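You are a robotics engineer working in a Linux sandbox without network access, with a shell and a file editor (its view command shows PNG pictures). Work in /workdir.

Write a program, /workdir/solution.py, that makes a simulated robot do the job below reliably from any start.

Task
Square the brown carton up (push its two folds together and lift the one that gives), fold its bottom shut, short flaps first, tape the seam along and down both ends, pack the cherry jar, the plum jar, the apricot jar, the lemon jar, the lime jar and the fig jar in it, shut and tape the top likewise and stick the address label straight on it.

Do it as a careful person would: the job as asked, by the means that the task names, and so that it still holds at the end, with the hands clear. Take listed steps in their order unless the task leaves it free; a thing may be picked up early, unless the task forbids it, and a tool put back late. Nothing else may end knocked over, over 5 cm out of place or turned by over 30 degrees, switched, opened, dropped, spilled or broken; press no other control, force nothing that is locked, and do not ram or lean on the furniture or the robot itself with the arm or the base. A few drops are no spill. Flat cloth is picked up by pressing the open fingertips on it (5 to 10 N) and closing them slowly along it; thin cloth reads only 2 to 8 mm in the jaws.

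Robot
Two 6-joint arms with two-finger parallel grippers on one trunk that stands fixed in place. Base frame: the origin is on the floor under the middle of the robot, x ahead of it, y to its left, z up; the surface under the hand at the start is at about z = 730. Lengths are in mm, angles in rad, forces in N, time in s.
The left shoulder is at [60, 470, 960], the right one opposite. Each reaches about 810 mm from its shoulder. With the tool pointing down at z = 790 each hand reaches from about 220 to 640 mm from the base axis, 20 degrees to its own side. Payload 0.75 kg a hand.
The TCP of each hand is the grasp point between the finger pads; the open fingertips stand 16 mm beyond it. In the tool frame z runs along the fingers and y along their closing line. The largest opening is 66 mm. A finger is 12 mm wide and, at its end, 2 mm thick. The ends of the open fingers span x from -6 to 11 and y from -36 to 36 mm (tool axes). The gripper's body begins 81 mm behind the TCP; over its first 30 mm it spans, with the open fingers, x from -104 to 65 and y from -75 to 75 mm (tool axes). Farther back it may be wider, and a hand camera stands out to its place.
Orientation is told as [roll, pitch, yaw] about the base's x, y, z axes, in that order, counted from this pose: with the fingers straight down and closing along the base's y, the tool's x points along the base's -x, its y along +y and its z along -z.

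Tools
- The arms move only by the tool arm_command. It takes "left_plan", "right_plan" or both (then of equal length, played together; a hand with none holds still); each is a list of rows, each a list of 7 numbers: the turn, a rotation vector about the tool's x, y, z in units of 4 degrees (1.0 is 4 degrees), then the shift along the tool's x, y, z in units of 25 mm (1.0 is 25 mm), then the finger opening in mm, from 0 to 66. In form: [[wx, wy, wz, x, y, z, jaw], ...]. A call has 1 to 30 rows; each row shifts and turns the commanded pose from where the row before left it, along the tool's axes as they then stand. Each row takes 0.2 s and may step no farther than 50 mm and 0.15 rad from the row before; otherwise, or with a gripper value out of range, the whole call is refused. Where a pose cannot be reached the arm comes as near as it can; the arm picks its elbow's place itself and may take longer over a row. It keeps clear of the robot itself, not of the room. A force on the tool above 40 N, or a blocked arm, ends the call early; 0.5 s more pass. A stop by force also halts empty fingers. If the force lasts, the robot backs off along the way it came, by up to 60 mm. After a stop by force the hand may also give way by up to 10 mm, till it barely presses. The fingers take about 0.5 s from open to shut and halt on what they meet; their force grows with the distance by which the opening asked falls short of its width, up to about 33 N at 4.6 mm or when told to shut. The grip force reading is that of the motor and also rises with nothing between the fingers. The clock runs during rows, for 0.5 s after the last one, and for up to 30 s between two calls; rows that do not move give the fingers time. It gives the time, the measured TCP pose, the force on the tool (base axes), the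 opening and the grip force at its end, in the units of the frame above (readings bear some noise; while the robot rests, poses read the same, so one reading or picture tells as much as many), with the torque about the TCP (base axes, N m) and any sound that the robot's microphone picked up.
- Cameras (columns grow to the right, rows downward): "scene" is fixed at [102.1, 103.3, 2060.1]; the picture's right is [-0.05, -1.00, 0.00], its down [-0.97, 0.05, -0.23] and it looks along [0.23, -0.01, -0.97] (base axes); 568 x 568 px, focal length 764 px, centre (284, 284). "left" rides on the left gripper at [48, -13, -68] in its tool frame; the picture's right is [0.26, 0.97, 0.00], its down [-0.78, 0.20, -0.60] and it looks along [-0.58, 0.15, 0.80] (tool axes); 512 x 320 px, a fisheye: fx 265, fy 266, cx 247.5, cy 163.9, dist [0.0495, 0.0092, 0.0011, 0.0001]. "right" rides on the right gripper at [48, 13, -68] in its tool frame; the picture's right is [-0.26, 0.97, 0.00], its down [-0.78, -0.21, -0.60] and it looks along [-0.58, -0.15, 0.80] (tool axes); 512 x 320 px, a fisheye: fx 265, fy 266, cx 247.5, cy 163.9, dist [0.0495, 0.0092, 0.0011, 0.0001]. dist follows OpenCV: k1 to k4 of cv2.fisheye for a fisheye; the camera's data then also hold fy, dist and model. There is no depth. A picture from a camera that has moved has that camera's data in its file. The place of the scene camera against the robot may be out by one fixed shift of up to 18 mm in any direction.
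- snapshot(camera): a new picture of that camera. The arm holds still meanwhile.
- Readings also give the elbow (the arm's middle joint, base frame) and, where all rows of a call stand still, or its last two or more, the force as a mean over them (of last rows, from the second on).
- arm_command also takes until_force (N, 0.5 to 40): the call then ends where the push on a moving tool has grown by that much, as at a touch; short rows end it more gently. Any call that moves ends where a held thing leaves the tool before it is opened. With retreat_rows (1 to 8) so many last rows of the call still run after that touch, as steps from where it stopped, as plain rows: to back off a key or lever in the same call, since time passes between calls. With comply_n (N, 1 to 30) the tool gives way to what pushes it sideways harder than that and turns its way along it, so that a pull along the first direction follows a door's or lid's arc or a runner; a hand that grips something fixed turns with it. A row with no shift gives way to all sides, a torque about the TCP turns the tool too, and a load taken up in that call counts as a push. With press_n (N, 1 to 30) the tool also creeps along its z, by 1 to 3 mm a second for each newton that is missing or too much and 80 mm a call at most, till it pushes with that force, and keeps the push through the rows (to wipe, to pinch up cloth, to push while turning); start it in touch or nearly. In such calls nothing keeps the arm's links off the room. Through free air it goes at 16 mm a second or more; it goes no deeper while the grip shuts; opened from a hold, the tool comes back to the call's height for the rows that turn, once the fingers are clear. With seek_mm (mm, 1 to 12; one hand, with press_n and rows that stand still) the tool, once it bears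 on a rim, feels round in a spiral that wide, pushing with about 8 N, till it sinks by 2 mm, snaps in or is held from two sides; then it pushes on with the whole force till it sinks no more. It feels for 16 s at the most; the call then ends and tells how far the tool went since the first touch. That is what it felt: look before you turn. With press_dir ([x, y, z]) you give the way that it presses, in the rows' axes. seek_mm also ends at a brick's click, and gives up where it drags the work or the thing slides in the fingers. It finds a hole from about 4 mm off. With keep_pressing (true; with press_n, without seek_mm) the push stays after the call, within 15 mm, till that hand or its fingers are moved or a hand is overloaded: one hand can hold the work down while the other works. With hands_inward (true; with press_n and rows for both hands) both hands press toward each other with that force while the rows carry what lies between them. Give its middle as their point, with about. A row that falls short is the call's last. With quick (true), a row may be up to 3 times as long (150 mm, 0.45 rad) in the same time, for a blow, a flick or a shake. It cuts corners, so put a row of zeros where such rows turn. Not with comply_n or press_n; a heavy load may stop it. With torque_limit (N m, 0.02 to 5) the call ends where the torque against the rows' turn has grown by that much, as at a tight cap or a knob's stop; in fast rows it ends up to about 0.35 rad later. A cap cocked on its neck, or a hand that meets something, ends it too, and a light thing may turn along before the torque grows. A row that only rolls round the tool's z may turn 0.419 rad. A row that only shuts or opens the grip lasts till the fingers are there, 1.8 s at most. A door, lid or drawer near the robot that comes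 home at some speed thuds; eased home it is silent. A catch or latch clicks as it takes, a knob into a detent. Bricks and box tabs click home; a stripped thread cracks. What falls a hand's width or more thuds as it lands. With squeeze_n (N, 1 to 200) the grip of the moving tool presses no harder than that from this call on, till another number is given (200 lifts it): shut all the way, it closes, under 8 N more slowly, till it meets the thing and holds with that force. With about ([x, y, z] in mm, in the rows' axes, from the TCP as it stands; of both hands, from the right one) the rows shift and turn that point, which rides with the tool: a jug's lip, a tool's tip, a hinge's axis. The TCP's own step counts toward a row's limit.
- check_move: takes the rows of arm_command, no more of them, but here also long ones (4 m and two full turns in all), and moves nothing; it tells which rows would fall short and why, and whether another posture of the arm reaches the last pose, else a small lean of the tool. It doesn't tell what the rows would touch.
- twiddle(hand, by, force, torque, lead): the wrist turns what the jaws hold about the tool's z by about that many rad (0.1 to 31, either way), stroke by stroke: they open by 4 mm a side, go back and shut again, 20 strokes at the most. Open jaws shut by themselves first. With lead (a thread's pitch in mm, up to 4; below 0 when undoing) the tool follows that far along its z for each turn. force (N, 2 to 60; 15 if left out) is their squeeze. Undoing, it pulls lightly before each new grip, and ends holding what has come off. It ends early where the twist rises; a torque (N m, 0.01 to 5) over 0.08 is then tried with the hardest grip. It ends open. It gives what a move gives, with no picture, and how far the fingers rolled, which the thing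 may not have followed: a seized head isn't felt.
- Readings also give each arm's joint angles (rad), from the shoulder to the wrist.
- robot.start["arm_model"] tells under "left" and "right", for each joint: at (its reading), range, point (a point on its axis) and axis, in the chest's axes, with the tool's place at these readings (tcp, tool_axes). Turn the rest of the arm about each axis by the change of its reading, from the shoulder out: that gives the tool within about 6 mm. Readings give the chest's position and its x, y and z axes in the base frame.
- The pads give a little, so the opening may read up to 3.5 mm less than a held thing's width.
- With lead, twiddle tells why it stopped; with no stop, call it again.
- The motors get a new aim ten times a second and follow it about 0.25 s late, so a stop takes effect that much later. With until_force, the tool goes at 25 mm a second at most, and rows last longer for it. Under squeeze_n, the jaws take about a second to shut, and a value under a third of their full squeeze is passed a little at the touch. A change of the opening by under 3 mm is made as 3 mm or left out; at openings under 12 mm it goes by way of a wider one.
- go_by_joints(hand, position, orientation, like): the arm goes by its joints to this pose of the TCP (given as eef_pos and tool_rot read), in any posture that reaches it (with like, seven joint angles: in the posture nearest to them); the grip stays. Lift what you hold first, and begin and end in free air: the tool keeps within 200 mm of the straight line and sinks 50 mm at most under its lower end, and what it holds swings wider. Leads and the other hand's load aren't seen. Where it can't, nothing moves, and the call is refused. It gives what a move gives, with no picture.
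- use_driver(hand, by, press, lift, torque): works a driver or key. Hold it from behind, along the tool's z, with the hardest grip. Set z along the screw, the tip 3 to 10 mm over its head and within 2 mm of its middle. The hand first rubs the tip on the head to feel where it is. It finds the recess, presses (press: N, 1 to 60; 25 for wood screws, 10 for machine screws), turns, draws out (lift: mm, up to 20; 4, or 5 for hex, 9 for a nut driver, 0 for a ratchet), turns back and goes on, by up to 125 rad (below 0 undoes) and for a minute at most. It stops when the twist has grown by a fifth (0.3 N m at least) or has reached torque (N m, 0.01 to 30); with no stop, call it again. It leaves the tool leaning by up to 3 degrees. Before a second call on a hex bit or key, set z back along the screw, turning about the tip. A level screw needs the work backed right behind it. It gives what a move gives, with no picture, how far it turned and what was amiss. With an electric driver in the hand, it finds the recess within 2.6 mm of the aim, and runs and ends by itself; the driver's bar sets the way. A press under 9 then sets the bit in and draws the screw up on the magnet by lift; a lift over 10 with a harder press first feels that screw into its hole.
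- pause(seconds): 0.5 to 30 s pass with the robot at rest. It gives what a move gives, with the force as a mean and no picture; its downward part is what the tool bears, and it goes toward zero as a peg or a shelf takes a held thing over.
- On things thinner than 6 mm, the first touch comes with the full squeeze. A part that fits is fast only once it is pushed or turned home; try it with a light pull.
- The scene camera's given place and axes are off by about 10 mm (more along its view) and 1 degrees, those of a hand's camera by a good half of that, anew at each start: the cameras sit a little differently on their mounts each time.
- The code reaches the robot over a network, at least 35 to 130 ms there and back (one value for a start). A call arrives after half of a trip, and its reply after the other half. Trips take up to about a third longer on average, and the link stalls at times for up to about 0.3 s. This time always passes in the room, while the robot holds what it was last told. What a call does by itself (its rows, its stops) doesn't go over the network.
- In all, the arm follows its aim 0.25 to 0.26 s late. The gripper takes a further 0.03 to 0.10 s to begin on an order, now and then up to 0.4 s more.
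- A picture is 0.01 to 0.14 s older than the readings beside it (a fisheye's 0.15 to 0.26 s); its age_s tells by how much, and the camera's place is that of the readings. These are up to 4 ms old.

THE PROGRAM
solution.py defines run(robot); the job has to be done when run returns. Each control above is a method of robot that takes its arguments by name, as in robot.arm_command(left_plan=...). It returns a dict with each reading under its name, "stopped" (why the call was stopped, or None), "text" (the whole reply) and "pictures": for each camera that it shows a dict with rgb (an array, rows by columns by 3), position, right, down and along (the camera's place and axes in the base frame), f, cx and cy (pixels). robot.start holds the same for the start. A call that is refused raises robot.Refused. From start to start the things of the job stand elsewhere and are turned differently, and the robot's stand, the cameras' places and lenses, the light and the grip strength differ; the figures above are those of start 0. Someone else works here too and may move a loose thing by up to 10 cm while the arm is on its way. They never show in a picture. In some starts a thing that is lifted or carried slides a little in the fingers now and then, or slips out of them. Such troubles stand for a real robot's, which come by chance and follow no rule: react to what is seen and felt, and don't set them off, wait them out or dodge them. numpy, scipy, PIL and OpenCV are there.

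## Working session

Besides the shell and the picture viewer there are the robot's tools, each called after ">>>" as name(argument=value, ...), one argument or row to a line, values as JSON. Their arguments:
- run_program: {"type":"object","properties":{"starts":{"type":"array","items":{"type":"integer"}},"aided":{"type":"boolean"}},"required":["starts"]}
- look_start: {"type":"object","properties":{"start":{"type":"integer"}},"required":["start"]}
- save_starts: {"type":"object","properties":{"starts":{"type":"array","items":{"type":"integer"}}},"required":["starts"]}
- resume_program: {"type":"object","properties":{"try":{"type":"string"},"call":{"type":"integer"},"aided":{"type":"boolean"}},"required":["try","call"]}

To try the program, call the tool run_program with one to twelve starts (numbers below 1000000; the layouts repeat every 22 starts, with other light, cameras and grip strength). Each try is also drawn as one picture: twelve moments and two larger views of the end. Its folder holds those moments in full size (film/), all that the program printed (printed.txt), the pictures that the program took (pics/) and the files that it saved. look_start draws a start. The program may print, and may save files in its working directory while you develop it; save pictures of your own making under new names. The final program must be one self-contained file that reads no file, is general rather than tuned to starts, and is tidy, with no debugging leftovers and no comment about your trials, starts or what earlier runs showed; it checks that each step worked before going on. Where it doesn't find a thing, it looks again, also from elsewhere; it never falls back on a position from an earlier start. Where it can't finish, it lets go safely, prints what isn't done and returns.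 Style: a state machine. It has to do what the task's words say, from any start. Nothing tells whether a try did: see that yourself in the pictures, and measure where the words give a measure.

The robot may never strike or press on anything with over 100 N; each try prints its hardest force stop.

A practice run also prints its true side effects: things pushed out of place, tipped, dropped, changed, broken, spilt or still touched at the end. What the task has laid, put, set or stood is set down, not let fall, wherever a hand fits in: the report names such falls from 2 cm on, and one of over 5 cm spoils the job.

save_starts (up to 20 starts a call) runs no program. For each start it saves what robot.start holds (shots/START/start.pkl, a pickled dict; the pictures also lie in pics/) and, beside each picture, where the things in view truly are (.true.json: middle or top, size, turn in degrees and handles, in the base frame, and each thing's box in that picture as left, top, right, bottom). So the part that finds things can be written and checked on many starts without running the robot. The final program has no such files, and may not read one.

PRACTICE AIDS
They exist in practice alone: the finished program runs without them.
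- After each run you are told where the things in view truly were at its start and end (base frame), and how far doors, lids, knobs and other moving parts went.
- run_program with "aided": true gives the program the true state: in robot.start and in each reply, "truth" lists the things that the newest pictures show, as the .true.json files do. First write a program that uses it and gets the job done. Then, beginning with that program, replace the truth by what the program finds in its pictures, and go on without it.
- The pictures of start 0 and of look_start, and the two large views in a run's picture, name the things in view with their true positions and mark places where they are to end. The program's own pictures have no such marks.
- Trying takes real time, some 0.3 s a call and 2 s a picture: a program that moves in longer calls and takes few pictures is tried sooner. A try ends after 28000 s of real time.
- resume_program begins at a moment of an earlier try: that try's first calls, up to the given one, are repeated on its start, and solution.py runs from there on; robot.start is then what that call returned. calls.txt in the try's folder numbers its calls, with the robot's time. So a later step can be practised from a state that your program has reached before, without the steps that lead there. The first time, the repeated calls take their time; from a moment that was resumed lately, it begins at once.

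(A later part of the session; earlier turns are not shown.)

```bash
cd /workdir && cat src/f_job.py
```

```text
# ---------------------------------------------------------------- the job

SURVEY = {'left': [(0.3, 0.7, 0.8, 0.1, 1.8, -1.3), (0.6, 0.9, 0.6, 1.0, 1.6, 0.7), (0.8, 0.1, 2.1, 1.5, 0.5, 0.0),
                   (1.1, 0.3, 1.7, -0.2, 0.6, -0.9), (1.4, 0.8, 0.8, -0.6, 1.6, 0.2)],
          'right': [(1.5, 0.8, 0.9, -1.1, 1.7, -1.4), (1.3, 0.5, 1.4, -0.6, 1.8, 0.1), (1.0, -0.1, 2.3, -1.0, 0.5, -0.7),
                    (0.6, 0.0, 2.0, 1.1, 0.5, 0.0), (0.4, 0.5, 1.2, 0.2, 1.6, -1.2)]}
FLAT_PLACE = pose([392, 195, TABLE], turn(Z, -12))  # where both arms can square the carton
FOLD_PLACE = (350, 115, 48)  # x, y and yaw at which both arms can fold the flaps of the standing carton
TAPE_PLACE = (345, 60, 27)
PACK_PLACE = (325, 38, 46)
TOP_TAPE_PLACE = (378, 0, 33)
FLAT_HALF = vec(DEEP / 2 + FLAP, (LONG + SHORT) / 2, 0)


def in_the_way(p, flat):
    """Whether a jar at p stands where the carton or the hands will have to be, with the flat carton's middle at flat."""
    for t in (0, 0.3, 0.6, 1):
        a, b, _ = apply(inv(blend(flat, FLAT_PLACE, t)), p)
        if abs(a) < 152 and abs(b) < 201 or abs(a) < 50 and abs(b) < 275:
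            return True
    return math.hypot(p[0] - 335, p[1] - 50) < 168


JAR_IN_HAND = vec(2, 0, 4)


def jar_hold(lid, yaw, lean):
    """The pose in which a hand holds a jar by its top, leaning toward the heading yaw."""
    R = aim(leaning(level(yaw), lean), level(yaw + 90))
    return pose(lid - 9 * Z - R @ JAR_IN_HAND, R)


class Job:
    tries = 0

    def __init__(self, robot):
        self.rig, self.jars, self.carton = Traveller(robot), {}, None

    def survey(self):
        rig = self.rig
        for side in SIDE:
            rig.go_by_joints(side, PARK)
        pictures = [rig.picture('scene')]
        for left, right in zip(SURVEY['left'], SURVEY['right']):
            rig.travel(66, left=vec(*left), right=vec(*right))
            pictures += [rig.picture(side) for side in SIDE]
        rig.park()
        self.jars = calibrate(rig, pictures)
        for arm in rig.arms.values():
            arm.goal = arm.goal + arm.offset
        self.look()
        return 'make_room'

    # ------------------------------------------------------------ handling jars

    def find_jar(self, name, side):
        """Where a jar is now, as the hand's camera sees it or, failing that, the scene camera."""
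        for camera in (side, 'scene'):
            if camera == 'scene':
                self.rig.park()
            picture = self.rig.picture(camera)
            lid = trace_lid(picture, self.jars[name])
            if lid and lid_name(lid[1]) == name:
                return lid[0]
            found = [p for other, p in find_lids(picture) if other == name]
            if found:
                return min(found, key=lambda p: np.linalg.norm(p - self.jars[name]))
        raise Trouble(f'the {name} jar is not to be seen')

    def free_spots(self):
        return bare_spots(self.scene)

    def clear_of_jars(self, T, name):
        """Whether the open hand at T keeps off all jars but the named one."""
        points, radii = apply(T, HAND_BALLS[:, :3]), HAND_BALLS[:, 3]
        for other, p in self.jars.items():
            beside, above = np.linalg.norm((points - p)[:, :2], axis=1) - JAR_RADIUS, points[:, 2] - p[2]
            if other != name and np.min(np.hypot(np.maximum(beside, 0), np.maximum(above, 0)) - radii) < 5:
                return False
        return True

    def jar_paths(self, name, lid, lean):
        """The ways down to a jar's place with the hand leaning so."""
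        holds = [jar_hold(lid, yaw, lean) for yaw in range(0, 360, 15)]
        return [[shifted(backed(T, 35), 50 * Z), backed(T, 35), T] for T in holds if self.clear_of_jars(T, name)]

    def take_jar(self, name, side, lean):
        rig = self.rig
        rig.park(other(side))
        for _ in range(3):
            path, = rig.begin(66, **{side: self.jar_paths(name, self.jars[name], lean)})
            shift = self.find_jar(name, side) - self.jars[name]
            self.jars[name] = self.jars[name] + shift
            if np.linalg.norm(shift) < 12:
                break
        path = [shifted(T, shift) for T in path]
        rig.move(**{side: path[1:]}, mm=16, hold=1)
        self.note('at jar')
        rig.grip(side, 0, hold=2)
        rig.loads[side] = [[0, 0, 17, 30]]
        rig.move(**{side: shifted(path[-1], 85 * Z)}, mm=20)
        self.note('lifted')
        if rig[side].gap < 38:
            raise Trouble(f'the {name} jar is not in the hand')

    def set_jar(self, side, path, jaw):
        rig = self.rig
        rig.move(**{side: path[1:]}, mm=14, hold=1)
        self.note('jar down')
        held = rig[side].gap > 38
        rig.grip(side, jaw, hold=1)
        rig.loads[side] = ()
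        rig.move(**{side: path[-2::-1]}, mm=22)
        if not held:
            raise Trouble('the jar has slipped out of the hand')

    def holds_for(self, name):
        """The hands and leans with which a jar can be taken."""
        return [(side, lean) for lean in (12, 28, 42) for side in ('right', 'left')
                if self.rig.can(side, self.jar_paths(name, self.jars[name], lean))]

    def make_room(self):
        """Stand the jars that are in the way to one side."""
        flat = self.carton.middle
        spots = [p for p in self.free_spots() if not in_the_way(p, flat)]
        for name in sorted((name for name, p in self.jars.items() if in_the_way(p, flat)), key=lambda name: self.jars[name][1]):
            holds = self.holds_for(name)
            for spot in sorted(spots, key=lambda p: np.linalg.norm(p - self.jars[name])):
                if any(np.linalg.norm(spot - p) < 70 for other, p in self.jars.items() if other != name):
                    continue
                for side, lean in holds:
                    paths = self.jar_paths(name, spot, lean)
                    if self.rig.can(side, paths):
                        self.take_jar(name, side, lean)
                        self.set_jar(side, *self.rig.begin(**{side: paths}), jaw=62)
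                        self.jars[name] = spot
                        return 'make_room'
        self.look()
        return 'slide'

    # ------------------------------------------------------------ setting the carton up

    def slide(self):
        """If the flat carton lies far off, push it nearer with two fingertips astride a corner."""
        rig, flat = self.rig, self.carton.middle
        way = (FLAT_PLACE - flat)[:3, 3] * (1, 1, 0)
        if np.linalg.norm(way) < (110 if way[0] > 0 else 90):
            return 'square'
        corner = max((vec(a, b, 0) for a in (-1, 1) for b in (-1, 1)), key=lambda c: -way @ flat[:3, :3] @ (c * FLAT_HALF))
        inward = -unit(flat[:3, :3] @ corner)
        touch = apply(flat, corner * FLAT_HALF) * (1, 1, 0) + TABLE * Z + 28 * inward
        side = 'left' if touch[1] > 0 else 'right'
        start = tip(touch, aim(-Z, cross(Z, inward)))
        path = [shifted(start, 55 * Z - 22 * inward), shifted(start, -22 * inward), start, shifted(start, 0.8 * way)]
        path, = rig.begin(66, **{side: either_roll(path)})
        rig.move(**{side: shifted(path[1], 6 * Z)}, mm=15, hold=1)
        depth, = rig.touch_down(side)
        rig.move(**{side: [shifted(T, (8 - depth) * Z) for T in path[2:]]}, mm=12)
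        self.note('pushed')
        rig.move(**{side: shifted(path[-1], 55 * Z - 15 * inward)}, mm=20)
        self.expect(Lying(*(self.carton.values + (*(0.8 * way[:2]), 0, 0))))
        self.look()
        return 'make_room'

    def square(self):
        """Push the folds together, follow the one that rises, and bend the walls well past square so that they stay.

        The flat carton buckles only if it is pushed between its two layers. So each hand stands on the table,
        leaning such that one corner of a fingertip is as high as the middle of its fold.
        """
        rig, found, G = self.rig, self.carton.T, FLAT_PLACE @ pose(-40 * Y)
        gap = (13, 16, 10)[self.tries % 3]
        corners = vec(6, 0, 16), vec(0, gap / 2 + 2, 16)

        def hands(way, opening, squeeze, left_lean, right_lean, roll=90, left_up=0, right_up=150, lift=0):
            wall, F, R = vec(0, -cos(opening), sin(opening)), blend(found, G, way), blend(found, G, max(way, 0.3))[:3, :3]
            points = (106 - squeeze) * Y + left_up * wall + (2.5 + lift) * Z, (squeeze - 105) * Y + right_up * wall + (gap + 4) * sin(28) * Z
            axes = R @ turn(X, -left_lean) @ turn(Z, roll) @ DOWN, R @ turn(X, right_lean) @ DOWN
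            return [pose(apply(F, p) - A @ corner, A) for p, A, corner in zip(points, axes, (corners[0] * (roll / 90, 1, 1), corners[1]))]

        stages = [(0, 0, -17, 11, 28), (0, 0, -9, 11, 28), (0, 0, 4, 11, 28), (0, 3, 3, 11, 28, 90, 0, 150, 1), (0, 15, 3, 11, 28, 90, 0, 150, 3),
                  (0, 30, 3, 11, 30, 90, 0, 148, 5), (0.5, 55, 3, 15, 38, 90, 0, 146, 6), (1, 75, 3, 26, 45, 90, 0, 143, 6),
                  (1, 80, -3, 36, 45, 30, 25, 141), (1, 84, -2, 50, 45, 0, 40, 141), (1, 100, 0, 65, 45, 0, 55, 140),
                  (1, 120, 0, 70, 45, 0, 60, 140)]
        left, right = zip(*[hands(*stage) for stage in stages])
        rig.begin({'left': 0, 'right': gap}, left=[[shifted(left[0], 60 * Z), *left]], right=[[shifted(right[0], 60 * Z), *right]])
        rig.move(left=shifted(left[0], 6 * Z), right=shifted(right[0], 6 * Z), mm=15, hold=1)
        left, right = [[shifted(T, (7.2 - depth) * Z) for T in path] for path, depth in zip((left, right), rig.touch_down(*SIDE))]
        self.note('down')

        def span():
            return np.linalg.norm(apply(rig['left'].at, corners[0]) - apply(rig['right'].at, corners[1]))

        def squeeze(force):
            return {side: -SIDE[side] * force * found[:3, 1] for side in SIDE}

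        rig.move(left=[shifted(left[0], 3 * Z), left[1]], right=[shifted(right[0], 3 * Z), right[1]], mm=8, hold=1)
        rig.settle(*SIDE, within=0.8)
        self.note('near')
        rig.move(left=left[2], right=right[2], mm=5, hold=1)
        flat = span()
        self.note('touch')
        rig.move(left=[left[3]] * 4, right=[right[3]] * 4, push=squeeze(20), hold=2)
        self.note(f'squeezed {flat:.0f} {span():.0f}')
        rig.move(left=left[4:6], right=right[4:6], mm=7, push=squeeze(12), hold=1)
        self.note(f'30 {span():.0f}')
        rig.move(left=left[6:8], right=right[6:8], mm=9, deg=4, push=NO_PUSH)
        self.note('75')
        rig.move(left=left[8:10], right=right[8:10], mm=9, deg=7)
        self.note('84')
        rig.move(left=left[10:], right=right[10:], mm=9, deg=4)
        self.note('120')
        across = G[:3, 1]
        rig.move(left=[shifted(left[-1], 22 * across + 10 * Z), shifted(left[-1], 90 * across + 110 * Z)], mm=25)
        rig.move(right=shifted(right[-1], 30 * across - 35 * Z), mm=8, hold=15)
        self.note('135')
        rig.move(right=[shifted(right[-1], b * across + z * Z) for b, z in ((20, -5), (-10, 30), (-50, 70), (-100, 110))], mm=9)
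        self.expect(Lying(*G[:2, 3], heading(G[:3, 0]), 88))
        self.look()
        return 'stand'

    def stand(self):
        """Take the upper bottom flap and stand the carton on its top end."""
        rig, lying = self.rig, self.carton
        start, yaw = lying.middle[:3, 3], lying.values[2]

        def hand(t):
            a = 90 * t
            middle = start + (FOLD_PLACE - start) * t * t
            middle[2] = TABLE + 76 * cos(a) + 131 * sin(a) + 22 * min(1, 3 * t)
            tube = pose(middle, turn(Z, yaw + (FOLD_PLACE[2] - 90 - yaw) * t * t) @ turn(Y, a))
            pitch = turn(Y, 19 - 17 * t)
            return tube @ pose([-113, lying.slope[1] / 2, 74.5], aim(pitch @ level(-8), pitch @ Z))

        path = [hand(t) for t in np.linspace(0, 1, 13)]
        path[0], path[1] = shifted(path[0], 13 * Z), shifted(path[1], 5 * Z)
        rig.begin(45, left=[[backed(path[0], 45), *path]])
        rig.move(left=path[0], mm=15, hold=1)
        self.pinch('left')
        rig.move(left=path[1:], mm=18, deg=4)
        self.note('turned')
        rig.move(left=shifted(path[-1], -24 * Z), mm=8, hold=1)
        self.note('set')
        rig.grip('left', 45, hold=1)
        rig.move(left=shifted(path[-1], 30 * Z) @ pose(0 * Z, turn(X, -18)), mm=20)
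        self.expect(Standing(*FOLD_PLACE, 0, 0, 0, 0, 0, rim=TABLE + FLAP + DEEP))
        self.look()
        return 'crease'

    def pinch(self, side):
        self.rig.grip(side, 0, hold=2)
        self.note('pinched')

    def expect(self, carton):
        self.carton = carton
        self.rig.blocks['carton'] = carton.block()

    # ------------------------------------------------------------ folding an end shut

    def crease(self):
        """Bend each short flap in between the long ones, where it keeps the carton square."""
        rig = self.rig
        for i in SHORT_FLAPS:
            carton = self.carton
            if carton.flaps[i] > 12:
                continue
            placed = Standing(*self.fold_place(), carton.skew / 2, *carton.flaps, rim=carton.rim)
            flaps = [carton.flap(i)] + [placed.flap(i, a) for a in (carton.flaps[i], 16, 32, 48, 35, 21)]
            path = [flap @ pose(60 * Z, DOWN) for flap in flaps]
            path, = rig.begin(40, left=either_roll([backed(path[0], 55), *path, backed(path[-1], 55)]))
            rig.move(left=path[1], mm=20, hold=1)
            self.pinch('left')
            rig.move(left=path[2:-1], mm=12, deg=4)
            rig.grip('left', 40, hold=1)
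            rig.move(left=path[-1], mm=25)
            self.expect(placed.folded({i: 20}))
            self.look()
        return 'fold_short'

    def fingertip(self, i, angle, lean, along=0.0):
        """The pose in which shut fingers bear on the outside of a flap that is at this angle."""
        inward = -self.carton.flap(i, 0)[:3, 1]
        return tip(apply(self.carton.flap(i, angle), [along, 0, 53 if i in SHORT_FLAPS else 48]), aim(leaning(inward, lean), cross(Z, inward)))

    def push_pair(self, flaps, last, rest, leans):
        """Push two opposite flaps in at once, so that the carton stays put, and let them come back gently to their rest."""
        rig, paths = self.rig, {}
        for side, i in zip(SIDE, flaps):
            inward, back = np.linspace(self.carton.flaps[i] - 25, last, 10), np.linspace(last, rest - 22, 5)
            path = [self.fingertip(i, a, np.interp(a, (70, last), leans)) for a in (*inward, *back)]
            paths[side] = [shifted(path[0], 50 * Z), *path, shifted(path[-1], 80 * Z)]
        rig.begin(0, **{side: [path] for side, path in paths.items()})
        for part, mm, hold in ((slice(1, 2), 20, 0), (slice(2, 11), 10, 15), (slice(11, 16), 7, 0), (slice(16, 17), 25, 0)):
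            rig.move(**{side: path[part] for side, path in paths.items()}, mm=mm, hold=hold)
            self.note('pair')
        self.expect(self.carton.folded(dict.fromkeys(flaps, rest)))
        self.look()

    def fold_short(self):
        """Bend the short flaps as far as they go, so that they stay nearly level."""
        self.push_pair(SHORT_FLAPS, 150, 82, (45, 30))
        return 'fold_long'

    def roll_flap(self, i, angle):
        """The right hand's pose as it holds a long flap by its near end."""
        end = 1 if i == 1 else -1
        return self.carton.flap(i, angle) @ pose([-88 * end, 0, 56], aim(leaning(end * X, 65), -end * Y))

    def fold_long(self):
        """Roll the first long flap in while the other hand keeps the far short flap out of its way."""
        rig, carton = self.rig, self.carton
        roll = [self.roll_flap(3, a) for a in np.linspace(carton.flaps[3], 55, 5)] + [self.roll_flap(3, 72)]
        hold = [self.fingertip(0, a, lean, -10) for a, lean in ((60, 40), (100, 35))]
        rig.begin(40, right=[[backed(roll[0], 60), *roll]])
        rig.move(right=roll[0], mm=15, hold=1)
        self.pinch('right')
        rig.begin(0, left=[[shifted(hold[0], 70 * Z), *hold]])
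        rig.move(left=hold, mm=15, hold=1)
        self.note('held')
        rig.move(right=roll[1:-1], mm=8, deg=3.5)
        self.note('55')
        rig.move(left=[shifted(hold[1], 25 * carton.u + 30 * Z), shifted(hold[1], 30 * carton.u + 30 * carton.v + 120 * Z)], mm=20)
        rig.park('left')
        rig.move(right=[roll[-1], self.roll_flap(3, 50)], mm=8, deg=4)
        self.expect(Standing(*self.tape_place(), carton.skew, 85, carton.flaps[1], 85, 31, rim=carton.rim))
        rig.move(right=[self.roll_flap(3, 50), self.roll_flap(3, 43)], mm=12, deg=3, hold=1)
        rig.grip('right', 25, hold=1)
        rig.move(right=backed(rig['right'].aimed, 60), mm=20)
        self.look()
        return 'fold_last'

    def fold_place(self):
        return FOLD_PLACE if self.carton.rim > 880 else PACK_PLACE

    def tape_place(self):
        return TAPE_PLACE if self.carton.rim > 880 else TOP_TAPE_PLACE

    def fold_last(self):
        rig, carton = self.rig, self.carton
        roll = [self.roll_flap(1, a) for a in (*np.linspace(carton.flaps[1], 72, 6), 38)]
        roll, = rig.begin(40, right=either_roll([backed(roll[0], 60), *roll, backed(roll[-1], 60)]))
        rig.move(right=roll[1], mm=15, hold=1)
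        self.pinch('right')
        rig.move(right=roll[2:-1], mm=8, deg=4)
        rig.grip('right', 25, hold=1)
        rig.move(right=roll[-1], mm=20)
        self.expect(carton.folded({1: 31}))
        self.look()
        return 'press_long'

    def press_long(self):
        self.push_pair(LONG_FLAPS, 98, 51, (45, 50))
        return 'fetch_gun'

    # ------------------------------------------------------------ taping

    def gun_path(self, gun):
        """From a view over the roll down to the handle; a little askew where the wrist would be at its end."""
        for askew in (0, 4, -4, 8, -8, 12, -12):
            grasp = gun @ GUN_GRASP @ pose(0 * Z, turn(Z, askew))
            path = [shifted(grasp, 100 * gun[:3, 0] + 150 * Z), shifted(grasp, 100 * Z), shifted(grasp, 45 * Z), grasp]
            if self.rig.can('left', [path], 0.06):
                return path
        raise Trouble('the tape gun is out of reach')

    def fetch_gun(self):
        rig = self.rig
        gun = self.find_gun()
        for _ in range(3):
            rig.begin(56, left=[self.gun_path(gun)])
            gun, last = self.find_gun(close=True), gun
            if apart(gun, last)[0] < 25:
                break
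        path = self.gun_path(gun)
        grasp = path[-1]
        rig.begin(left=[path[1:]])
        rig.move(left=path[2:], mm=16, hold=1)
        self.pinch('left')
        self.gun_home = grasp
        rig.move(left=shifted(grasp, 190 * Z), mm=15, hold=1)
        self.feel_gun()
        return 'aim_gun'

    def bar(self, u, v, height):
        """The pose in which the right fingers lie across the top of the carton."""
        return self.carton.T @ tip([u, v, 8 + height], aim(leaning(Y, 62), X))

    def aim_gun(self):
        way, tilt = self.tape_way()
        self.rig.begin(left=[[self.roller(stage, tilt)[0] for part in way.values() for stage in part]])
        self.feel_gun()
        self.note('aimed')
        return 'hold_shut'

    def hold_shut(self):
        rig = self.rig
        path = [self.bar(50, 38, 85), self.bar(50, 38, 55), self.bar(50, 24, 0)]
        rig.begin(30, right=[path])
        rig.move(right=path[1], mm=20)
        rig.move(right=path[2], mm=8, push=-10 * Z)
        rig.move(right=[path[2]] * 3, push=-22 * Z, hold=1)
        self.note('held')
        return 'tape'

    def roller(self, stage, tilt):
        """The left hand's pose and its push at a stage of the roller's way; the gun yields a little in the grip."""
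        u, height, slant, along, up = stage
        force, back = vec(along, 0, up), -vec(cos(slant), 0, sin(slant))
        gun = pose([u, 0, height], turn(X, tilt) @ aim(Y, cross(Y, back)))
        hand = gun @ inv(self.gun_grip)
        torque = cross(gun[:3, 3] - hand[:3, 3], force)[1] / 1000
        return self.carton.T @ about(hand[:3, 3], Y, -GRIP_YIELD * torque) @ hand, -self.carton.T[:3, :3] @ force

    def tape_way(self):
        """The first of the roller's ways, with the gun's tilt, that keeps the wrist well bent; or the best of them."""
        options = []
        for tilt in (0, 2, -2, 4, -4):
            for slants in ((97, 92, 80), (103, 100, 90), (93, 75, 62)):
                way = roller_way(*slants)
                path = [self.roller(stage, tilt)[0] for part in way.values() for stage in part]
                options.append((max([self.rig.ease('left', q, path) for q in postures('left', path[0])], default=-1), way, tilt))
                if options[-1][0] > 0.1:
                    return options[-1][1:]
        return max(options, key=lambda option: option[0])[1:]

    def roll(self, stages, tilt, mm=7):
        for stage in stages:
            hand, push = self.roller(stage, tilt)
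            self.rig.move(left=between(self.rig['left'].aimed, hand, 4), push=push, mm=mm, deg=4)
            self.note(str(stage[:2]))

    def tape(self):
        rig = self.rig
        self.look(park=False)
        self.feel_gun()
        way, tilt = self.tape_way()
        rig.begin(left=[[self.roller(stage, tilt)[0] for part in way.values() for stage in part]])
        rig['left'].bearing = self.gun_grip[:3, 3]
        for part, stages in way.items():
            if part == 'second half':
                rig.move(right=self.bar(50, 24, 18), mm=10, push=NO_PUSH)
                rig.move(right=[self.bar(50, -50, 18), self.bar(0, -50, 18)], mm=20)
                rig.move(right=self.bar(0, -50, 0), mm=6, push=-22 * Z, hold=1)
            free = not any(stages[-1][3:])
            self.roll(stages, tilt, 16 if free else 7)
            if free:
                rig.settle('left')
        rig['left'].bearing = np.zeros(3)
        rig.move(right=self.bar(0, -50, 70), mm=15, push=NO_PUSH)
        rig.park('right')
        self.look(park=False)
        return 'return_gun'

    def return_gun(self):
        rig, home = self.rig, self.gun_home
        rig.begin(left=[[shifted(home, 190 * Z), shifted(home, 150 * Z)]])
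        rig.move(left=shifted(home, 2 * Z), mm=12, hold=1)
        self.note('down')
        rig.grip('left', 56, hold=1)
        rig.loads['left'] = ()
        rig.move(left=shifted(home, 110 * Z), mm=25)
        self.look()
        return 'end'
```

```bash
cd /workdir && cat dev/harness.py dev/mk.py dev/env.py dev/dry.py dev/dry_stubs.py dev/box.py
```

```text
# ---- dev only
import pickle, sys, types, base64, traceback
np.set_printoptions(precision=2, suppress=True, linewidth=170)
DRY = False
_M = types.ModuleType('sol'); sys.modules['sol'] = _M; _mod = Rig.__module__
for _n, _c in list(globals().items()):
    if isinstance(_c, type) and _c.__module__ == _mod and _n[0] != '_' and _n not in dir(__import__('builtins')): _c.__module__ = 'sol'; setattr(_M, _n, _c)
_call = Rig.call
def _logged(self, name, **a):
    self.n = getattr(self, 'n', 0) + 1
    r = _call(self, name, **a)
    if 'truth' in r: self.truth = {t['name'].replace('brown carton ', ''): t for t in r['truth']}
    if 'time' in r: self.time = r['time']
    if 'left_force' in r: self.F = {s: r[s + '_force'] for s in SIDE}
    odd = [l[:150] for l in r['text'].split('\n') if l and not l.startswith(('left_', 'right_', 'chest', 'time', 'left joints allow', 'right joints allow', 'hardest press', 'stops so far'))]
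    if odd and name not in ('snapshot', 'go_by_joints'): print('  note:', odd)
    return r
Rig.call = _logged
_pic = Rig.picture
def _picture(self, camera):
    p = _pic(self, camera)
    if not DRY:
        pickle.dump(dict(pic=p.__dict__.copy(), truth=getattr(self, 'truth', None), q={s: self[s].q for s in SIDE}, state=getattr(self, 'state', None), fix=getattr(self, 'fix', None),
                         expect=getattr(self, 'expected', None)), open(f'p_{self.n:03d}_{camera}.pkl', 'wb'))
    return p
Rig.picture = _picture
def _ints(v): return np.round(v).astype(int).tolist()
def true_tube(g):
    t = g.truth; th = getattr(g, 'th', 90.0)
    for k in ('left wall', 'right wall'):
        if k in t: th = t[k]['now']
    if 'back wall' in t: th = 180 - t['back wall']['now']
    g.th = th; d = vec(-cos(th), sin(th), 0) * 75; u = 105 * X
    P = {'back wall': d, 'left wall': u, 'right wall': -u}
    for e, s in (('bottom', -1), ('top', 1)):
        P[f'front {e} flap'] = -d + Z * 56 * s; P[f'back {e} flap'] = d + Z * 56 * s
        P[f'left {e} flap'] = u + Z * 52 * s; P[f'right {e} flap'] = -u + Z * 52 * s
    A = [p for k, p in P.items() if k in t]; B = [t[k]['pivot'] if 'flap' in k else t[k]['centre'] for k in P if k in t]
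    if 'inside' in t: A.append(-d + vec(0, 75, -50)); B.append(t['inside']['top'])
    if len(A) < 3: return None
    A = np.array(A); B = np.array(B, float); U, _, V = np.linalg.svd((B - B.mean(0)).T @ (A - A.mean(0)))
    R = U @ np.diag([1, 1, np.linalg.det(U @ V)]) @ V
    return g.fix @ pose(B.mean(0) - R @ A.mean(0), R), th, P
def true_carton(g, guess):
    r = true_tube(g)
    if r is None: return guess
    C, th, P = r
    if abs(C[2, 2]) < 0.7:
        p = apply(C, P['front top flap'] * (1, 1, 0)); L = Lying(p[0], p[1], heading(C[:3, 2]), th); L.tilt = C[2, :3]
        return L
    end = 'top' if C[2, 2] > 0 else 'bottom'; ref = guess.yaw if isinstance(guess, Standing) else 40
    yaw = ref + wrap(heading(C[:3, 0]) - ref, 180); flaps = list(guess.flaps) if isinstance(guess, Standing) else [0] * 4
    for k, p in P.items():
        if end in k and k in g.truth: flaps[round((heading(C[:3, :3] @ (p * (1, 1, 0))) - yaw) / 90) % 4] = g.truth[k]['now']
    S = Standing(*C[:2, 3], yaw, wrap(heading(C[:3, :3] @ P['back wall']) - yaw - 90, 180), *flaps, rim=guess.rim if isinstance(guess, Standing) else C[2, 3] + 56); S.tilt = vec(*C[2, :2], C[2, 3] + 56)
    return S
def _show(c): return f"{type(c).__name__[0]}{_ints(c.values)}" + (f" t{np.round(c.tilt, 2).tolist()}" if hasattr(c, 'tilt') else '')
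def _note(self, tag):
    g = self.rig; t = f"  [{getattr(g, 'time', 0):.0f}] {tag}"
    for s in SIDE:
        m = g[s]; A = m.at
        if np.abs(m.goal - PARK).max() > 0.06: t += f" {s[0].upper()} e{_ints(A[:3,3]-m.aimed[:3,3])} {apart(A,m.aimed)[1]:.0f}d F{_ints(g.F[s])} g{m.gap:.0f}"
    if not DRY and hasattr(g, 'fix') and self.carton is not None: t += ' ' + _show(true_carton(g, self.carton))
    if not DRY and len(g.loads['left']) and 'red tape gun' in g.truth and hasattr(self, 'gun_grip'):
        B = inv(true_carton(g, self.carton).T) @ true_gun(g, g['left'].at[:3, :3] @ self.gun_grip[:3, :3]); t += f" roller{_ints(B[:3, 3])} h{math.degrees(math.atan2(-B[2, 0], -B[0, 0])):.0f} ax{_ints(57 * B[[0, 2], 2])}"
    if not DRY and not QUIET: print(t.replace(', ', ','))
Job.note = _note
_expect = Job.expect
def _expect2(self, c): _expect(self, c); self.rig.expected = (type(c).__name__, c.values, getattr(c, 'rim', None))
Job.expect = _expect2
def _true_look(self, park=True):
    g = self.rig
    if park: g.park()
    if DRY: return self.expect(self.carton or Lying(*DRY_FLAT))
    self.scene = g.picture('scene')
    if not hasattr(g, 'fix'):
        d = np.array([self.jars[k] - g.truth[k + ' jar']['centre'] for k in self.jars if k + ' jar' in g.truth]); g.fix = pose([*np.median(d, 0)[:2], 0]); print('  fix', g.fix[:2, 3], 'spread', d[:, :2].std(0))
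    self.expect(true_carton(g, self.carton)); print(f"  [{g.time:.0f}] look {_show(self.carton)}".replace(', ', ','))
if not hasattr(Job, 'look') or TRUE_LOOK: Job.look = _true_look
def _dump(job, state):
    g = job.rig; keep = g.robot, g.reading; g.robot = g.reading = None
    sc = job.__dict__.pop('scene', None); job.scene = sc if state == 'make_room' else None; pickle.dump((job, state), open(f'ck_{g.n:03d}_{state}.pkl', 'wb')); g.robot, g.reading = keep; job.scene = sc
def run(robot):
    if RESUME:
        job, state = pickle.loads(base64.b64decode(RESUME)); job.rig.robot = robot; job.rig.reading = robot.start
        for a in job.rig.arms.values(): a.read(robot.start); a.__dict__.setdefault('bearing', np.zeros(3))
        state = FIRST or state
    else: job, state = Job(robot), 'survey'
    last = None; count = 0
    while state not in ('end', STOP):
        job.rig.state = state; print(f"{state} @{getattr(job.rig, 'n', 0)}"); count = count + 1 if state == last else 0; last = state
        if count > 7: break
        try: state = getattr(job, state)()
        except Trouble as e:
            print('TROUBLE', e, [f.lineno for f in traceback.extract_tb(sys.exc_info()[2])][1:]); job.note('at'); 
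            if not DRY: job.rig.picture('scene')
            break
        if not DRY: _dump(job, state)
def true_gun(g, guess):
    t = g.truth.get('red tape gun')
    if not t: return None
    c = np.array(t['centre']); h = np.array(t['handles'][0]); yaw = math.radians(t['yaw'])
    def res(w):
        R = guess @ spin(w)
        return [*(R @ vec(-93.4, -18.3, 0) - (h - c)), 100 * (math.acos(np.clip(R[2, 2], -1, 1)) - math.radians(t['tilt'])), 100 * (R[1, 0] * math.cos(yaw) - R[0, 0] * math.sin(yaw)), *(w * (300 if len(g.loads['left']) else 0.5, 0.5, 0.5))]
    R = guess @ spin(least_squares(res, np.full(3, 1e-3)).x)
    return g.fix @ pose(c + R @ vec(141.5, -50.5, 0), R)
def _find_gun(self, close=False):
    g = self.rig
    if DRY: return pose([550, 459, 755])
    if not close:
        g.begin(56, left=[[pose([450, 520, 1000], turn(Z, 150) @ DOWN)]]); g.picture('scene')
    g.picture('left'); G = true_gun(g, np.eye(3)); print('  gun', _ints(G[:3, 3]), round(heading(G[:3, 0]))); return G
def _feel_gun(self):
    g = self.rig; A = g['left'].at
    if DRY: H = pose(0 * Z, turn(Y, -8)) @ inv(GUN_GRASP)
    else:
        g.loads['left'] = gun_load(inv(GUN_GRASP)); g.picture('left'); H = inv(A) @ true_gun(g, A[:3, :3] @ inv(GUN_GRASP)[:3, :3]); print('  grip', _ints(H[:3, 3]), _ints(np.degrees(rotvec(H[:3, :3] @ GUN_GRASP[:3, :3]))))
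    self.gun_grip = H; g.loads['left'] = gun_load(H)
if not hasattr(Job, 'find_gun') or TRUE_LOOK: Job.find_gun = _find_gun; Job.feel_gun = _feel_gun
_travel = Traveller.travel
def _tr(self, jaw=None, **goals):
    _travel(self, jaw, **goals)
    for s in goals:
        if np.abs(self[s].q - self[s].goal).max() > 0.1: print('  OFF', s, self[s].q, self[s].goal)
Traveller.travel = _tr
"""mk.py [from=RUN:state[:k]] [first=state] [stop=state] [quiet] [see] [extra files] -> solution.py"""
import sys, glob, base64, os, py_compile
os.chdir('/workdir'); o = dict(a.split('=') for a in sys.argv[1:] if '=' in a); extra = [a for a in sys.argv[1:] if a.endswith('.py')]
src = ''.join(open(f).read() for f in sorted(glob.glob('src/[a-y]_*.py')))
resume = None
if 'from' in o:
    run, state, *k = o['from'].split(':'); d = sorted(glob.glob(f'runs/{run}*'))[-1]
    f = sorted(glob.glob(f'{d}/ck_*_{state}.pkl'))[int(k[0]) if k else 0]; resume = base64.b64encode(open(f, 'rb').read()).decode()
    n = int(os.path.basename(f).split('_')[1]); print('resume', os.path.basename(d), n, open(d + '/calls.txt').read().split('\n')[n - 1])
src += f"\nRESUME = {resume!r}\nFIRST = {o.get('first')!r}\nSTOP = {o.get('stop')!r}\nQUIET = {'quiet' in sys.argv}\nTRUE_LOOK = {'see' not in sys.argv}\n"
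src += open('dev/harness.py').read() + ''.join(open(f).read() for f in extra)
open('solution.py', 'w').write(src); py_compile.compile('solution.py', doraise=True)
import sys, glob, pickle
exec(''.join(open(f).read() for f in sorted(glob.glob('/workdir/src/[a-y]_*.py'))))
np.set_printoptions(precision=2, suppress=True, linewidth=170)
class _R: start = pickle.load(open('/workdir/shots/0/start.pkl', 'rb'))
job = Job(_R); rig = job.rig
def best(side, paths):
    return max([rig.ease(side, q, p) for p in paths for q in postures(side, p[0])] + [-1])
def limits(side, path):
    q = postures(side, path[0]); 
    if not q: return 'far'
    q = q[0]; out = [q]
    for T in path[1:]:
        q = nearest_posture(side, T, q)
        if q is None: return 'far'
        out.append(q)
    return np.min(out, 0), np.max(out, 0)
import types
M = types.ModuleType('sol'); sys.modules['sol'] = M; M.__dict__.update(globals())
def ck(run, state, k=0):
    global job, rig
    job, _ = pickle.load(open(sorted(glob.glob(f'/workdir/runs/{run}*/ck_*_{state}.pkl'))[k], 'rb')); rig = job.rig
    for a in rig.arms.values(): a.__dict__.setdefault('bearing', np.zeros(3))
def pic(f):
    d = pickle.load(open(f, 'rb')); p = Picture.__new__(Picture); p.__dict__.update(d['pic']); return p, d
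"""dry run of solution.py on a kinematic stand-in"""
import sys, pickle, time
sys.path.insert(0, '/workdir/dev')
exec(compile(open('/workdir/solution.py').read(), 'solution.py', 'exec'))
from layouts import flat, true_things
DRY = True; st = int(sys.argv[1]) if len(sys.argv) > 1 else 0
c, yaw, a, b = flat(st); DRY_FLAT = (*(c + 75 * b), yaw, 2)
PLAY[:] = 0; SAG[:] = 0; STIFFNESS[:] = 1e9
class Fake:
    class Refused(Exception): pass
    def __init__(s):
        s.start = pickle.load(open(f'/workdir/shots/{st}/start.pkl', 'rb')); s.start.pop('truth', None); s.t = 0; s.q = {k: np.delete(s.start[k + '_joint angles'], 2) for k in SIDE}; s.jaw = {k: 66 for k in SIDE}; s.worst = {}
    def reply(s):
        r = dict(s.start, text='', stopped=None, time=s.t)
        for k in SIDE:
            T = forward(k, s.q[k]); R = T[:3, :3] @ DOWN
            r.update({k + '_eef_pos': T[:3, 3], k + '_joint angles': np.insert(s.q[k], 2, 0), k + '_finger_gap': s.jaw[k], k + '_tool_rot': [math.atan2(R[2, 1], R[2, 2]), -math.asin(np.clip(R[2, 0], -1, 1)), math.atan2(R[1, 0], R[0, 0])]})
        return r
    def arm_command(s, **p):
        plans = {k: p[k + '_plan'] for k in SIDE if k + '_plan' in p}; n = len(next(iter(plans.values()))); s.t += 0.2 * n + 0.7
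        for i in range(n):
            for k, rows in plans.items():
                r = rows[i]; q = nearest_posture(k, forward(k, s.q[k]) @ pose(np.array(r[3:6]) * 25, spin(np.radians(r[:3]) * 4)), s.q[k]); s.q[k] = q; s.jaw[k] = r[6]
                w = s.worst.setdefault(G.state, {}); w[k] = min(w.get(k, 9), margin(k, q)); pts, rad = arm_balls(k, q)
                w['room'] = min(w.get('room', 999), min((bl.distance(pts[2:]) - rad[2:] + (50 if j == 0 else 0)).min() for j, bl in enumerate(ROOM)))
            (p1, r1), (p2, r2) = [arm_balls(k, s.q[k]) for k in SIDE]; w['arms'] = min(w.get('arms', 999), (np.linalg.norm(p1[:, None] - p2, axis=-1) - r1[:, None] - r2).min()); w['t'] = s.t
        return s.reply()
    def go_by_joints(s, hand, like, **k): s.q[hand] = np.delete(like, 2); s.t += 2; print('   by joints', hand); return s.reply()
    def pause(s, seconds): s.t += seconds; return s.reply()
    def snapshot(s, camera): return s.reply()
def calibrate(rig, pictures): return {k: vec(*true_things(st)[k + ' jar']['centre'][:2], LID_LEVEL) for k in JARS if k + ' jar' in true_things(st)}
_init = Job.__init__
def _i(self, robot):
    global G; _init(self, robot); G = self.rig
Job.__init__ = _i
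exec(open('/workdir/dev/dry_stubs.py').read())
R = Fake(); t0 = time.time(); run(R)
for k, w in R.worst.items(): print(f'{k:12s}', ' '.join(f'{a}={b:.2f}' if a in SIDE else f'{a}={b:.0f}' for a, b in w.items()))
print('cpu %.1f' % (time.time() - t0))
Job.find_jar = lambda self, name, side: self.jars[name]
def _spots(self):
    lab = true_things(st).get('address label', {'centre': [600, -100]})['centre']; lo = {21: -125, 3: -225, 14: -225}.get(st, -275); out = []
    for x in range(260, 610, 15):
        for y in range(lo, 400, 15):
            p = vec(x, y, LID_LEVEL)
            if np.abs(p[:2] - lab[:2]).max() > 110 and np.max(np.abs(apply(inv(self.carton.middle), p))[:2] - FLAT_HALF[:2]) > 44: out.append(p)
    return out
Job.free_spots = _spots
_grip = Rig.grip
def _g(self, side, jaw, hold=0):
    _grip(self, side, 47 if jaw == 0 and self.state in ('make_room', 'pack') else jaw, hold)
Rig.grip = _g
Rig.touch_down = lambda self, *sides, reach=0: [6] * len(sides)
from scipy.optimize import least_squares
def box_points(th):
    t = math.radians(th); d = vec(-math.cos(t), math.sin(t), 0) * 73
    u = vec(105, 0, 0)
    P = {'brown carton': -d + vec(0, 0, 0), 'back wall': d, 'left wall': u, 'right wall': -u}
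    for e, s in (('bottom', -1), ('top', 1)):
        P[f'front {e} flap'] = -d + Z * 56 * s; P[f'back {e} flap'] = d + Z * 56 * s
        P[f'left {e} flap'] = u + Z * 52 * s; P[f'right {e} flap'] = -u + Z * 52 * s
    return P
def box_true(g, guess=None):
    t = g.truth; th = getattr(g, 'th', 90.0)
    for k in ('left wall', 'right wall'):
        if k in t: th = t[k]['now']
    if 'back wall' in t: th = 180 - t['back wall']['now']
    g.th = th; P = box_points(th); A = []; B = []
    for k, p in P.items():
        if k in t: A.append(p); B.append(t[k]['pivot'] if 'flap' in k else t[k]['centre'])
    if 'inside' in t: A.append(-vec(-math.cos(math.radians(th)), math.sin(math.radians(th)), 0) * 73 + vec(0, 75, -50)); B.append(t['inside']['top'])
    A = np.array(A); B = np.array(B)
    if len(A) < 3: return getattr(g, 'C', None)
    R = Rot.align_vectors(B - B.mean(0), A - A.mean(0))[0].as_matrix()
    g.C = pose(B.mean(0) - R @ A.mean(0), R); return g.C
def blog(g, tag, sides='left right'):
    g.log(tag, sides, parts=False); C = box_true(g)
    fl = ' '.join(''.join(w[0] for w in k.replace('back', 'k').split()[:-1]) + f"={v['now']:.0f}" for k, v in sorted(g.truth.items()) if 'flap' in k)
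    if C is not None: print('      C', np.round(C[:3, 3]).astype(int).tolist(), 'u', np.round(C[:3, 0], 2).tolist(), 'w', np.round(C[:3, 2], 2).tolist(), 'th %.0f' % g.th, fl)
def clamp_poses(c, u, swing, half, lean=47):
    out = []
    for s in (1, -1):
        z = -s * u * math.sin(math.radians(lean)) - Z * math.cos(math.radians(lean))
        R = turn(u, swing) @ aim(z, -s * np.cross(u, Z))
        out.append(tip(c + s * u * half, R))
    return out
def stroke(g, c0, u0, c1, u1, top, sq=9):
    L, R = clamp_poses(c0, u0, -33, 105 + 25)
    g.move(left=shifted(L, 110 * Z), right=shifted(R, 110 * Z), jaw=60)
    g.move(left=L, right=R, mm=25, hold=1); blog(g, 'beside')
    L, R = clamp_poses(c0, u0, -33, 105 - sq); g.move(left=L, right=R, mm=8, hold=2); blog(g, 'squeezed')
    g.snap('scene')
    P = []
    for t in np.linspace(0, 1, 13)[1:]:
        c = c0 + (c1 - c0) * t; c[2] = np.interp(t, [0, .25, .75, 1], [c0[2], top, top, c1[2] + 15])
        P.append(clamp_poses(c, unit(u0 + (u1 - u0) * t), -33 + 90 * t, 105 - sq))
    for a in (0, 4, 8):
        g.move(left=[p[0] for p in P[a:a + 4]], right=[p[1] for p in P[a:a + 4]], mm=15, rad=0.07); blog(g, 'turn')
    L, R = clamp_poses(c1 - 8 * Z, u1, 57, 105 - sq); g.move(left=L, right=R, mm=8, hold=1); blog(g, 'down')
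    L, R = clamp_poses(c1, u1, 57, 105 + 30); g.move(left=L, right=R, mm=8, hold=1); blog(g, 'open'); g.snap('scene')
def dense(path, mm=30, rad=0.1):
    out = [path[0]]
    for B in path[1:]:
        A = out[-1]; d, a = gap(A, B); k = max(1, math.ceil(max(d / mm, a / rad)))
        out += [blend(A, B, (j + 1) / k) for j in range(k)]
    return out
def goto(g, side, path):
    q, m = follow(side, g.q(side), dense([g.cmd[side]] + path))
    if m > 0.1: return g.move(**{side: path[0]})
    best = max((ik(side, path[0], f) for f in (False, True)), key=lambda q: -9 if q is None else min(margin(q), follow(side, q, dense(path))[1]))
    print('  by joints', side, np.round(best, 2), round(follow(side, best, dense(path))[1], 2))
    return g.joints(side, path[0], like=best)
def up_frame(C):
    a = unit(C[:3, 0] * [1, 1, 0]); a = a if a[1] > 0 else -a
    return pose(C[:3, 3] + 56 * Z, np.column_stack([a, np.cross(Z, a), Z]))
def flap_tip(F, n, half, dz, ang, r=55, lean=45, side=0):
    t = math.radians(ang); l = math.radians(lean)
    p = F[:3, 3] + n * (half - r * math.sin(t)) + Z * (dz + r * math.cos(t)) + side * np.cross(Z, n)
    return tip(p, aim(-n * math.sin(l) - Z * math.cos(l), np.cross(Z, n) * -1))
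def edge_tip(F, n, half, dz, ang, r, z, side=0, roll=0):
    t = math.radians(ang)
    p = F[:3, 3] + n * (half - r * math.sin(t)) + Z * (dz + r * math.cos(t)) + side * np.cross(Z, n)
    return tip(p, aim(z, -np.cross(Z, n)) @ turn(Z, roll))
def leaning(d, deg): return unit(d) * math.sin(math.radians(deg)) - Z * math.cos(math.radians(deg))
```

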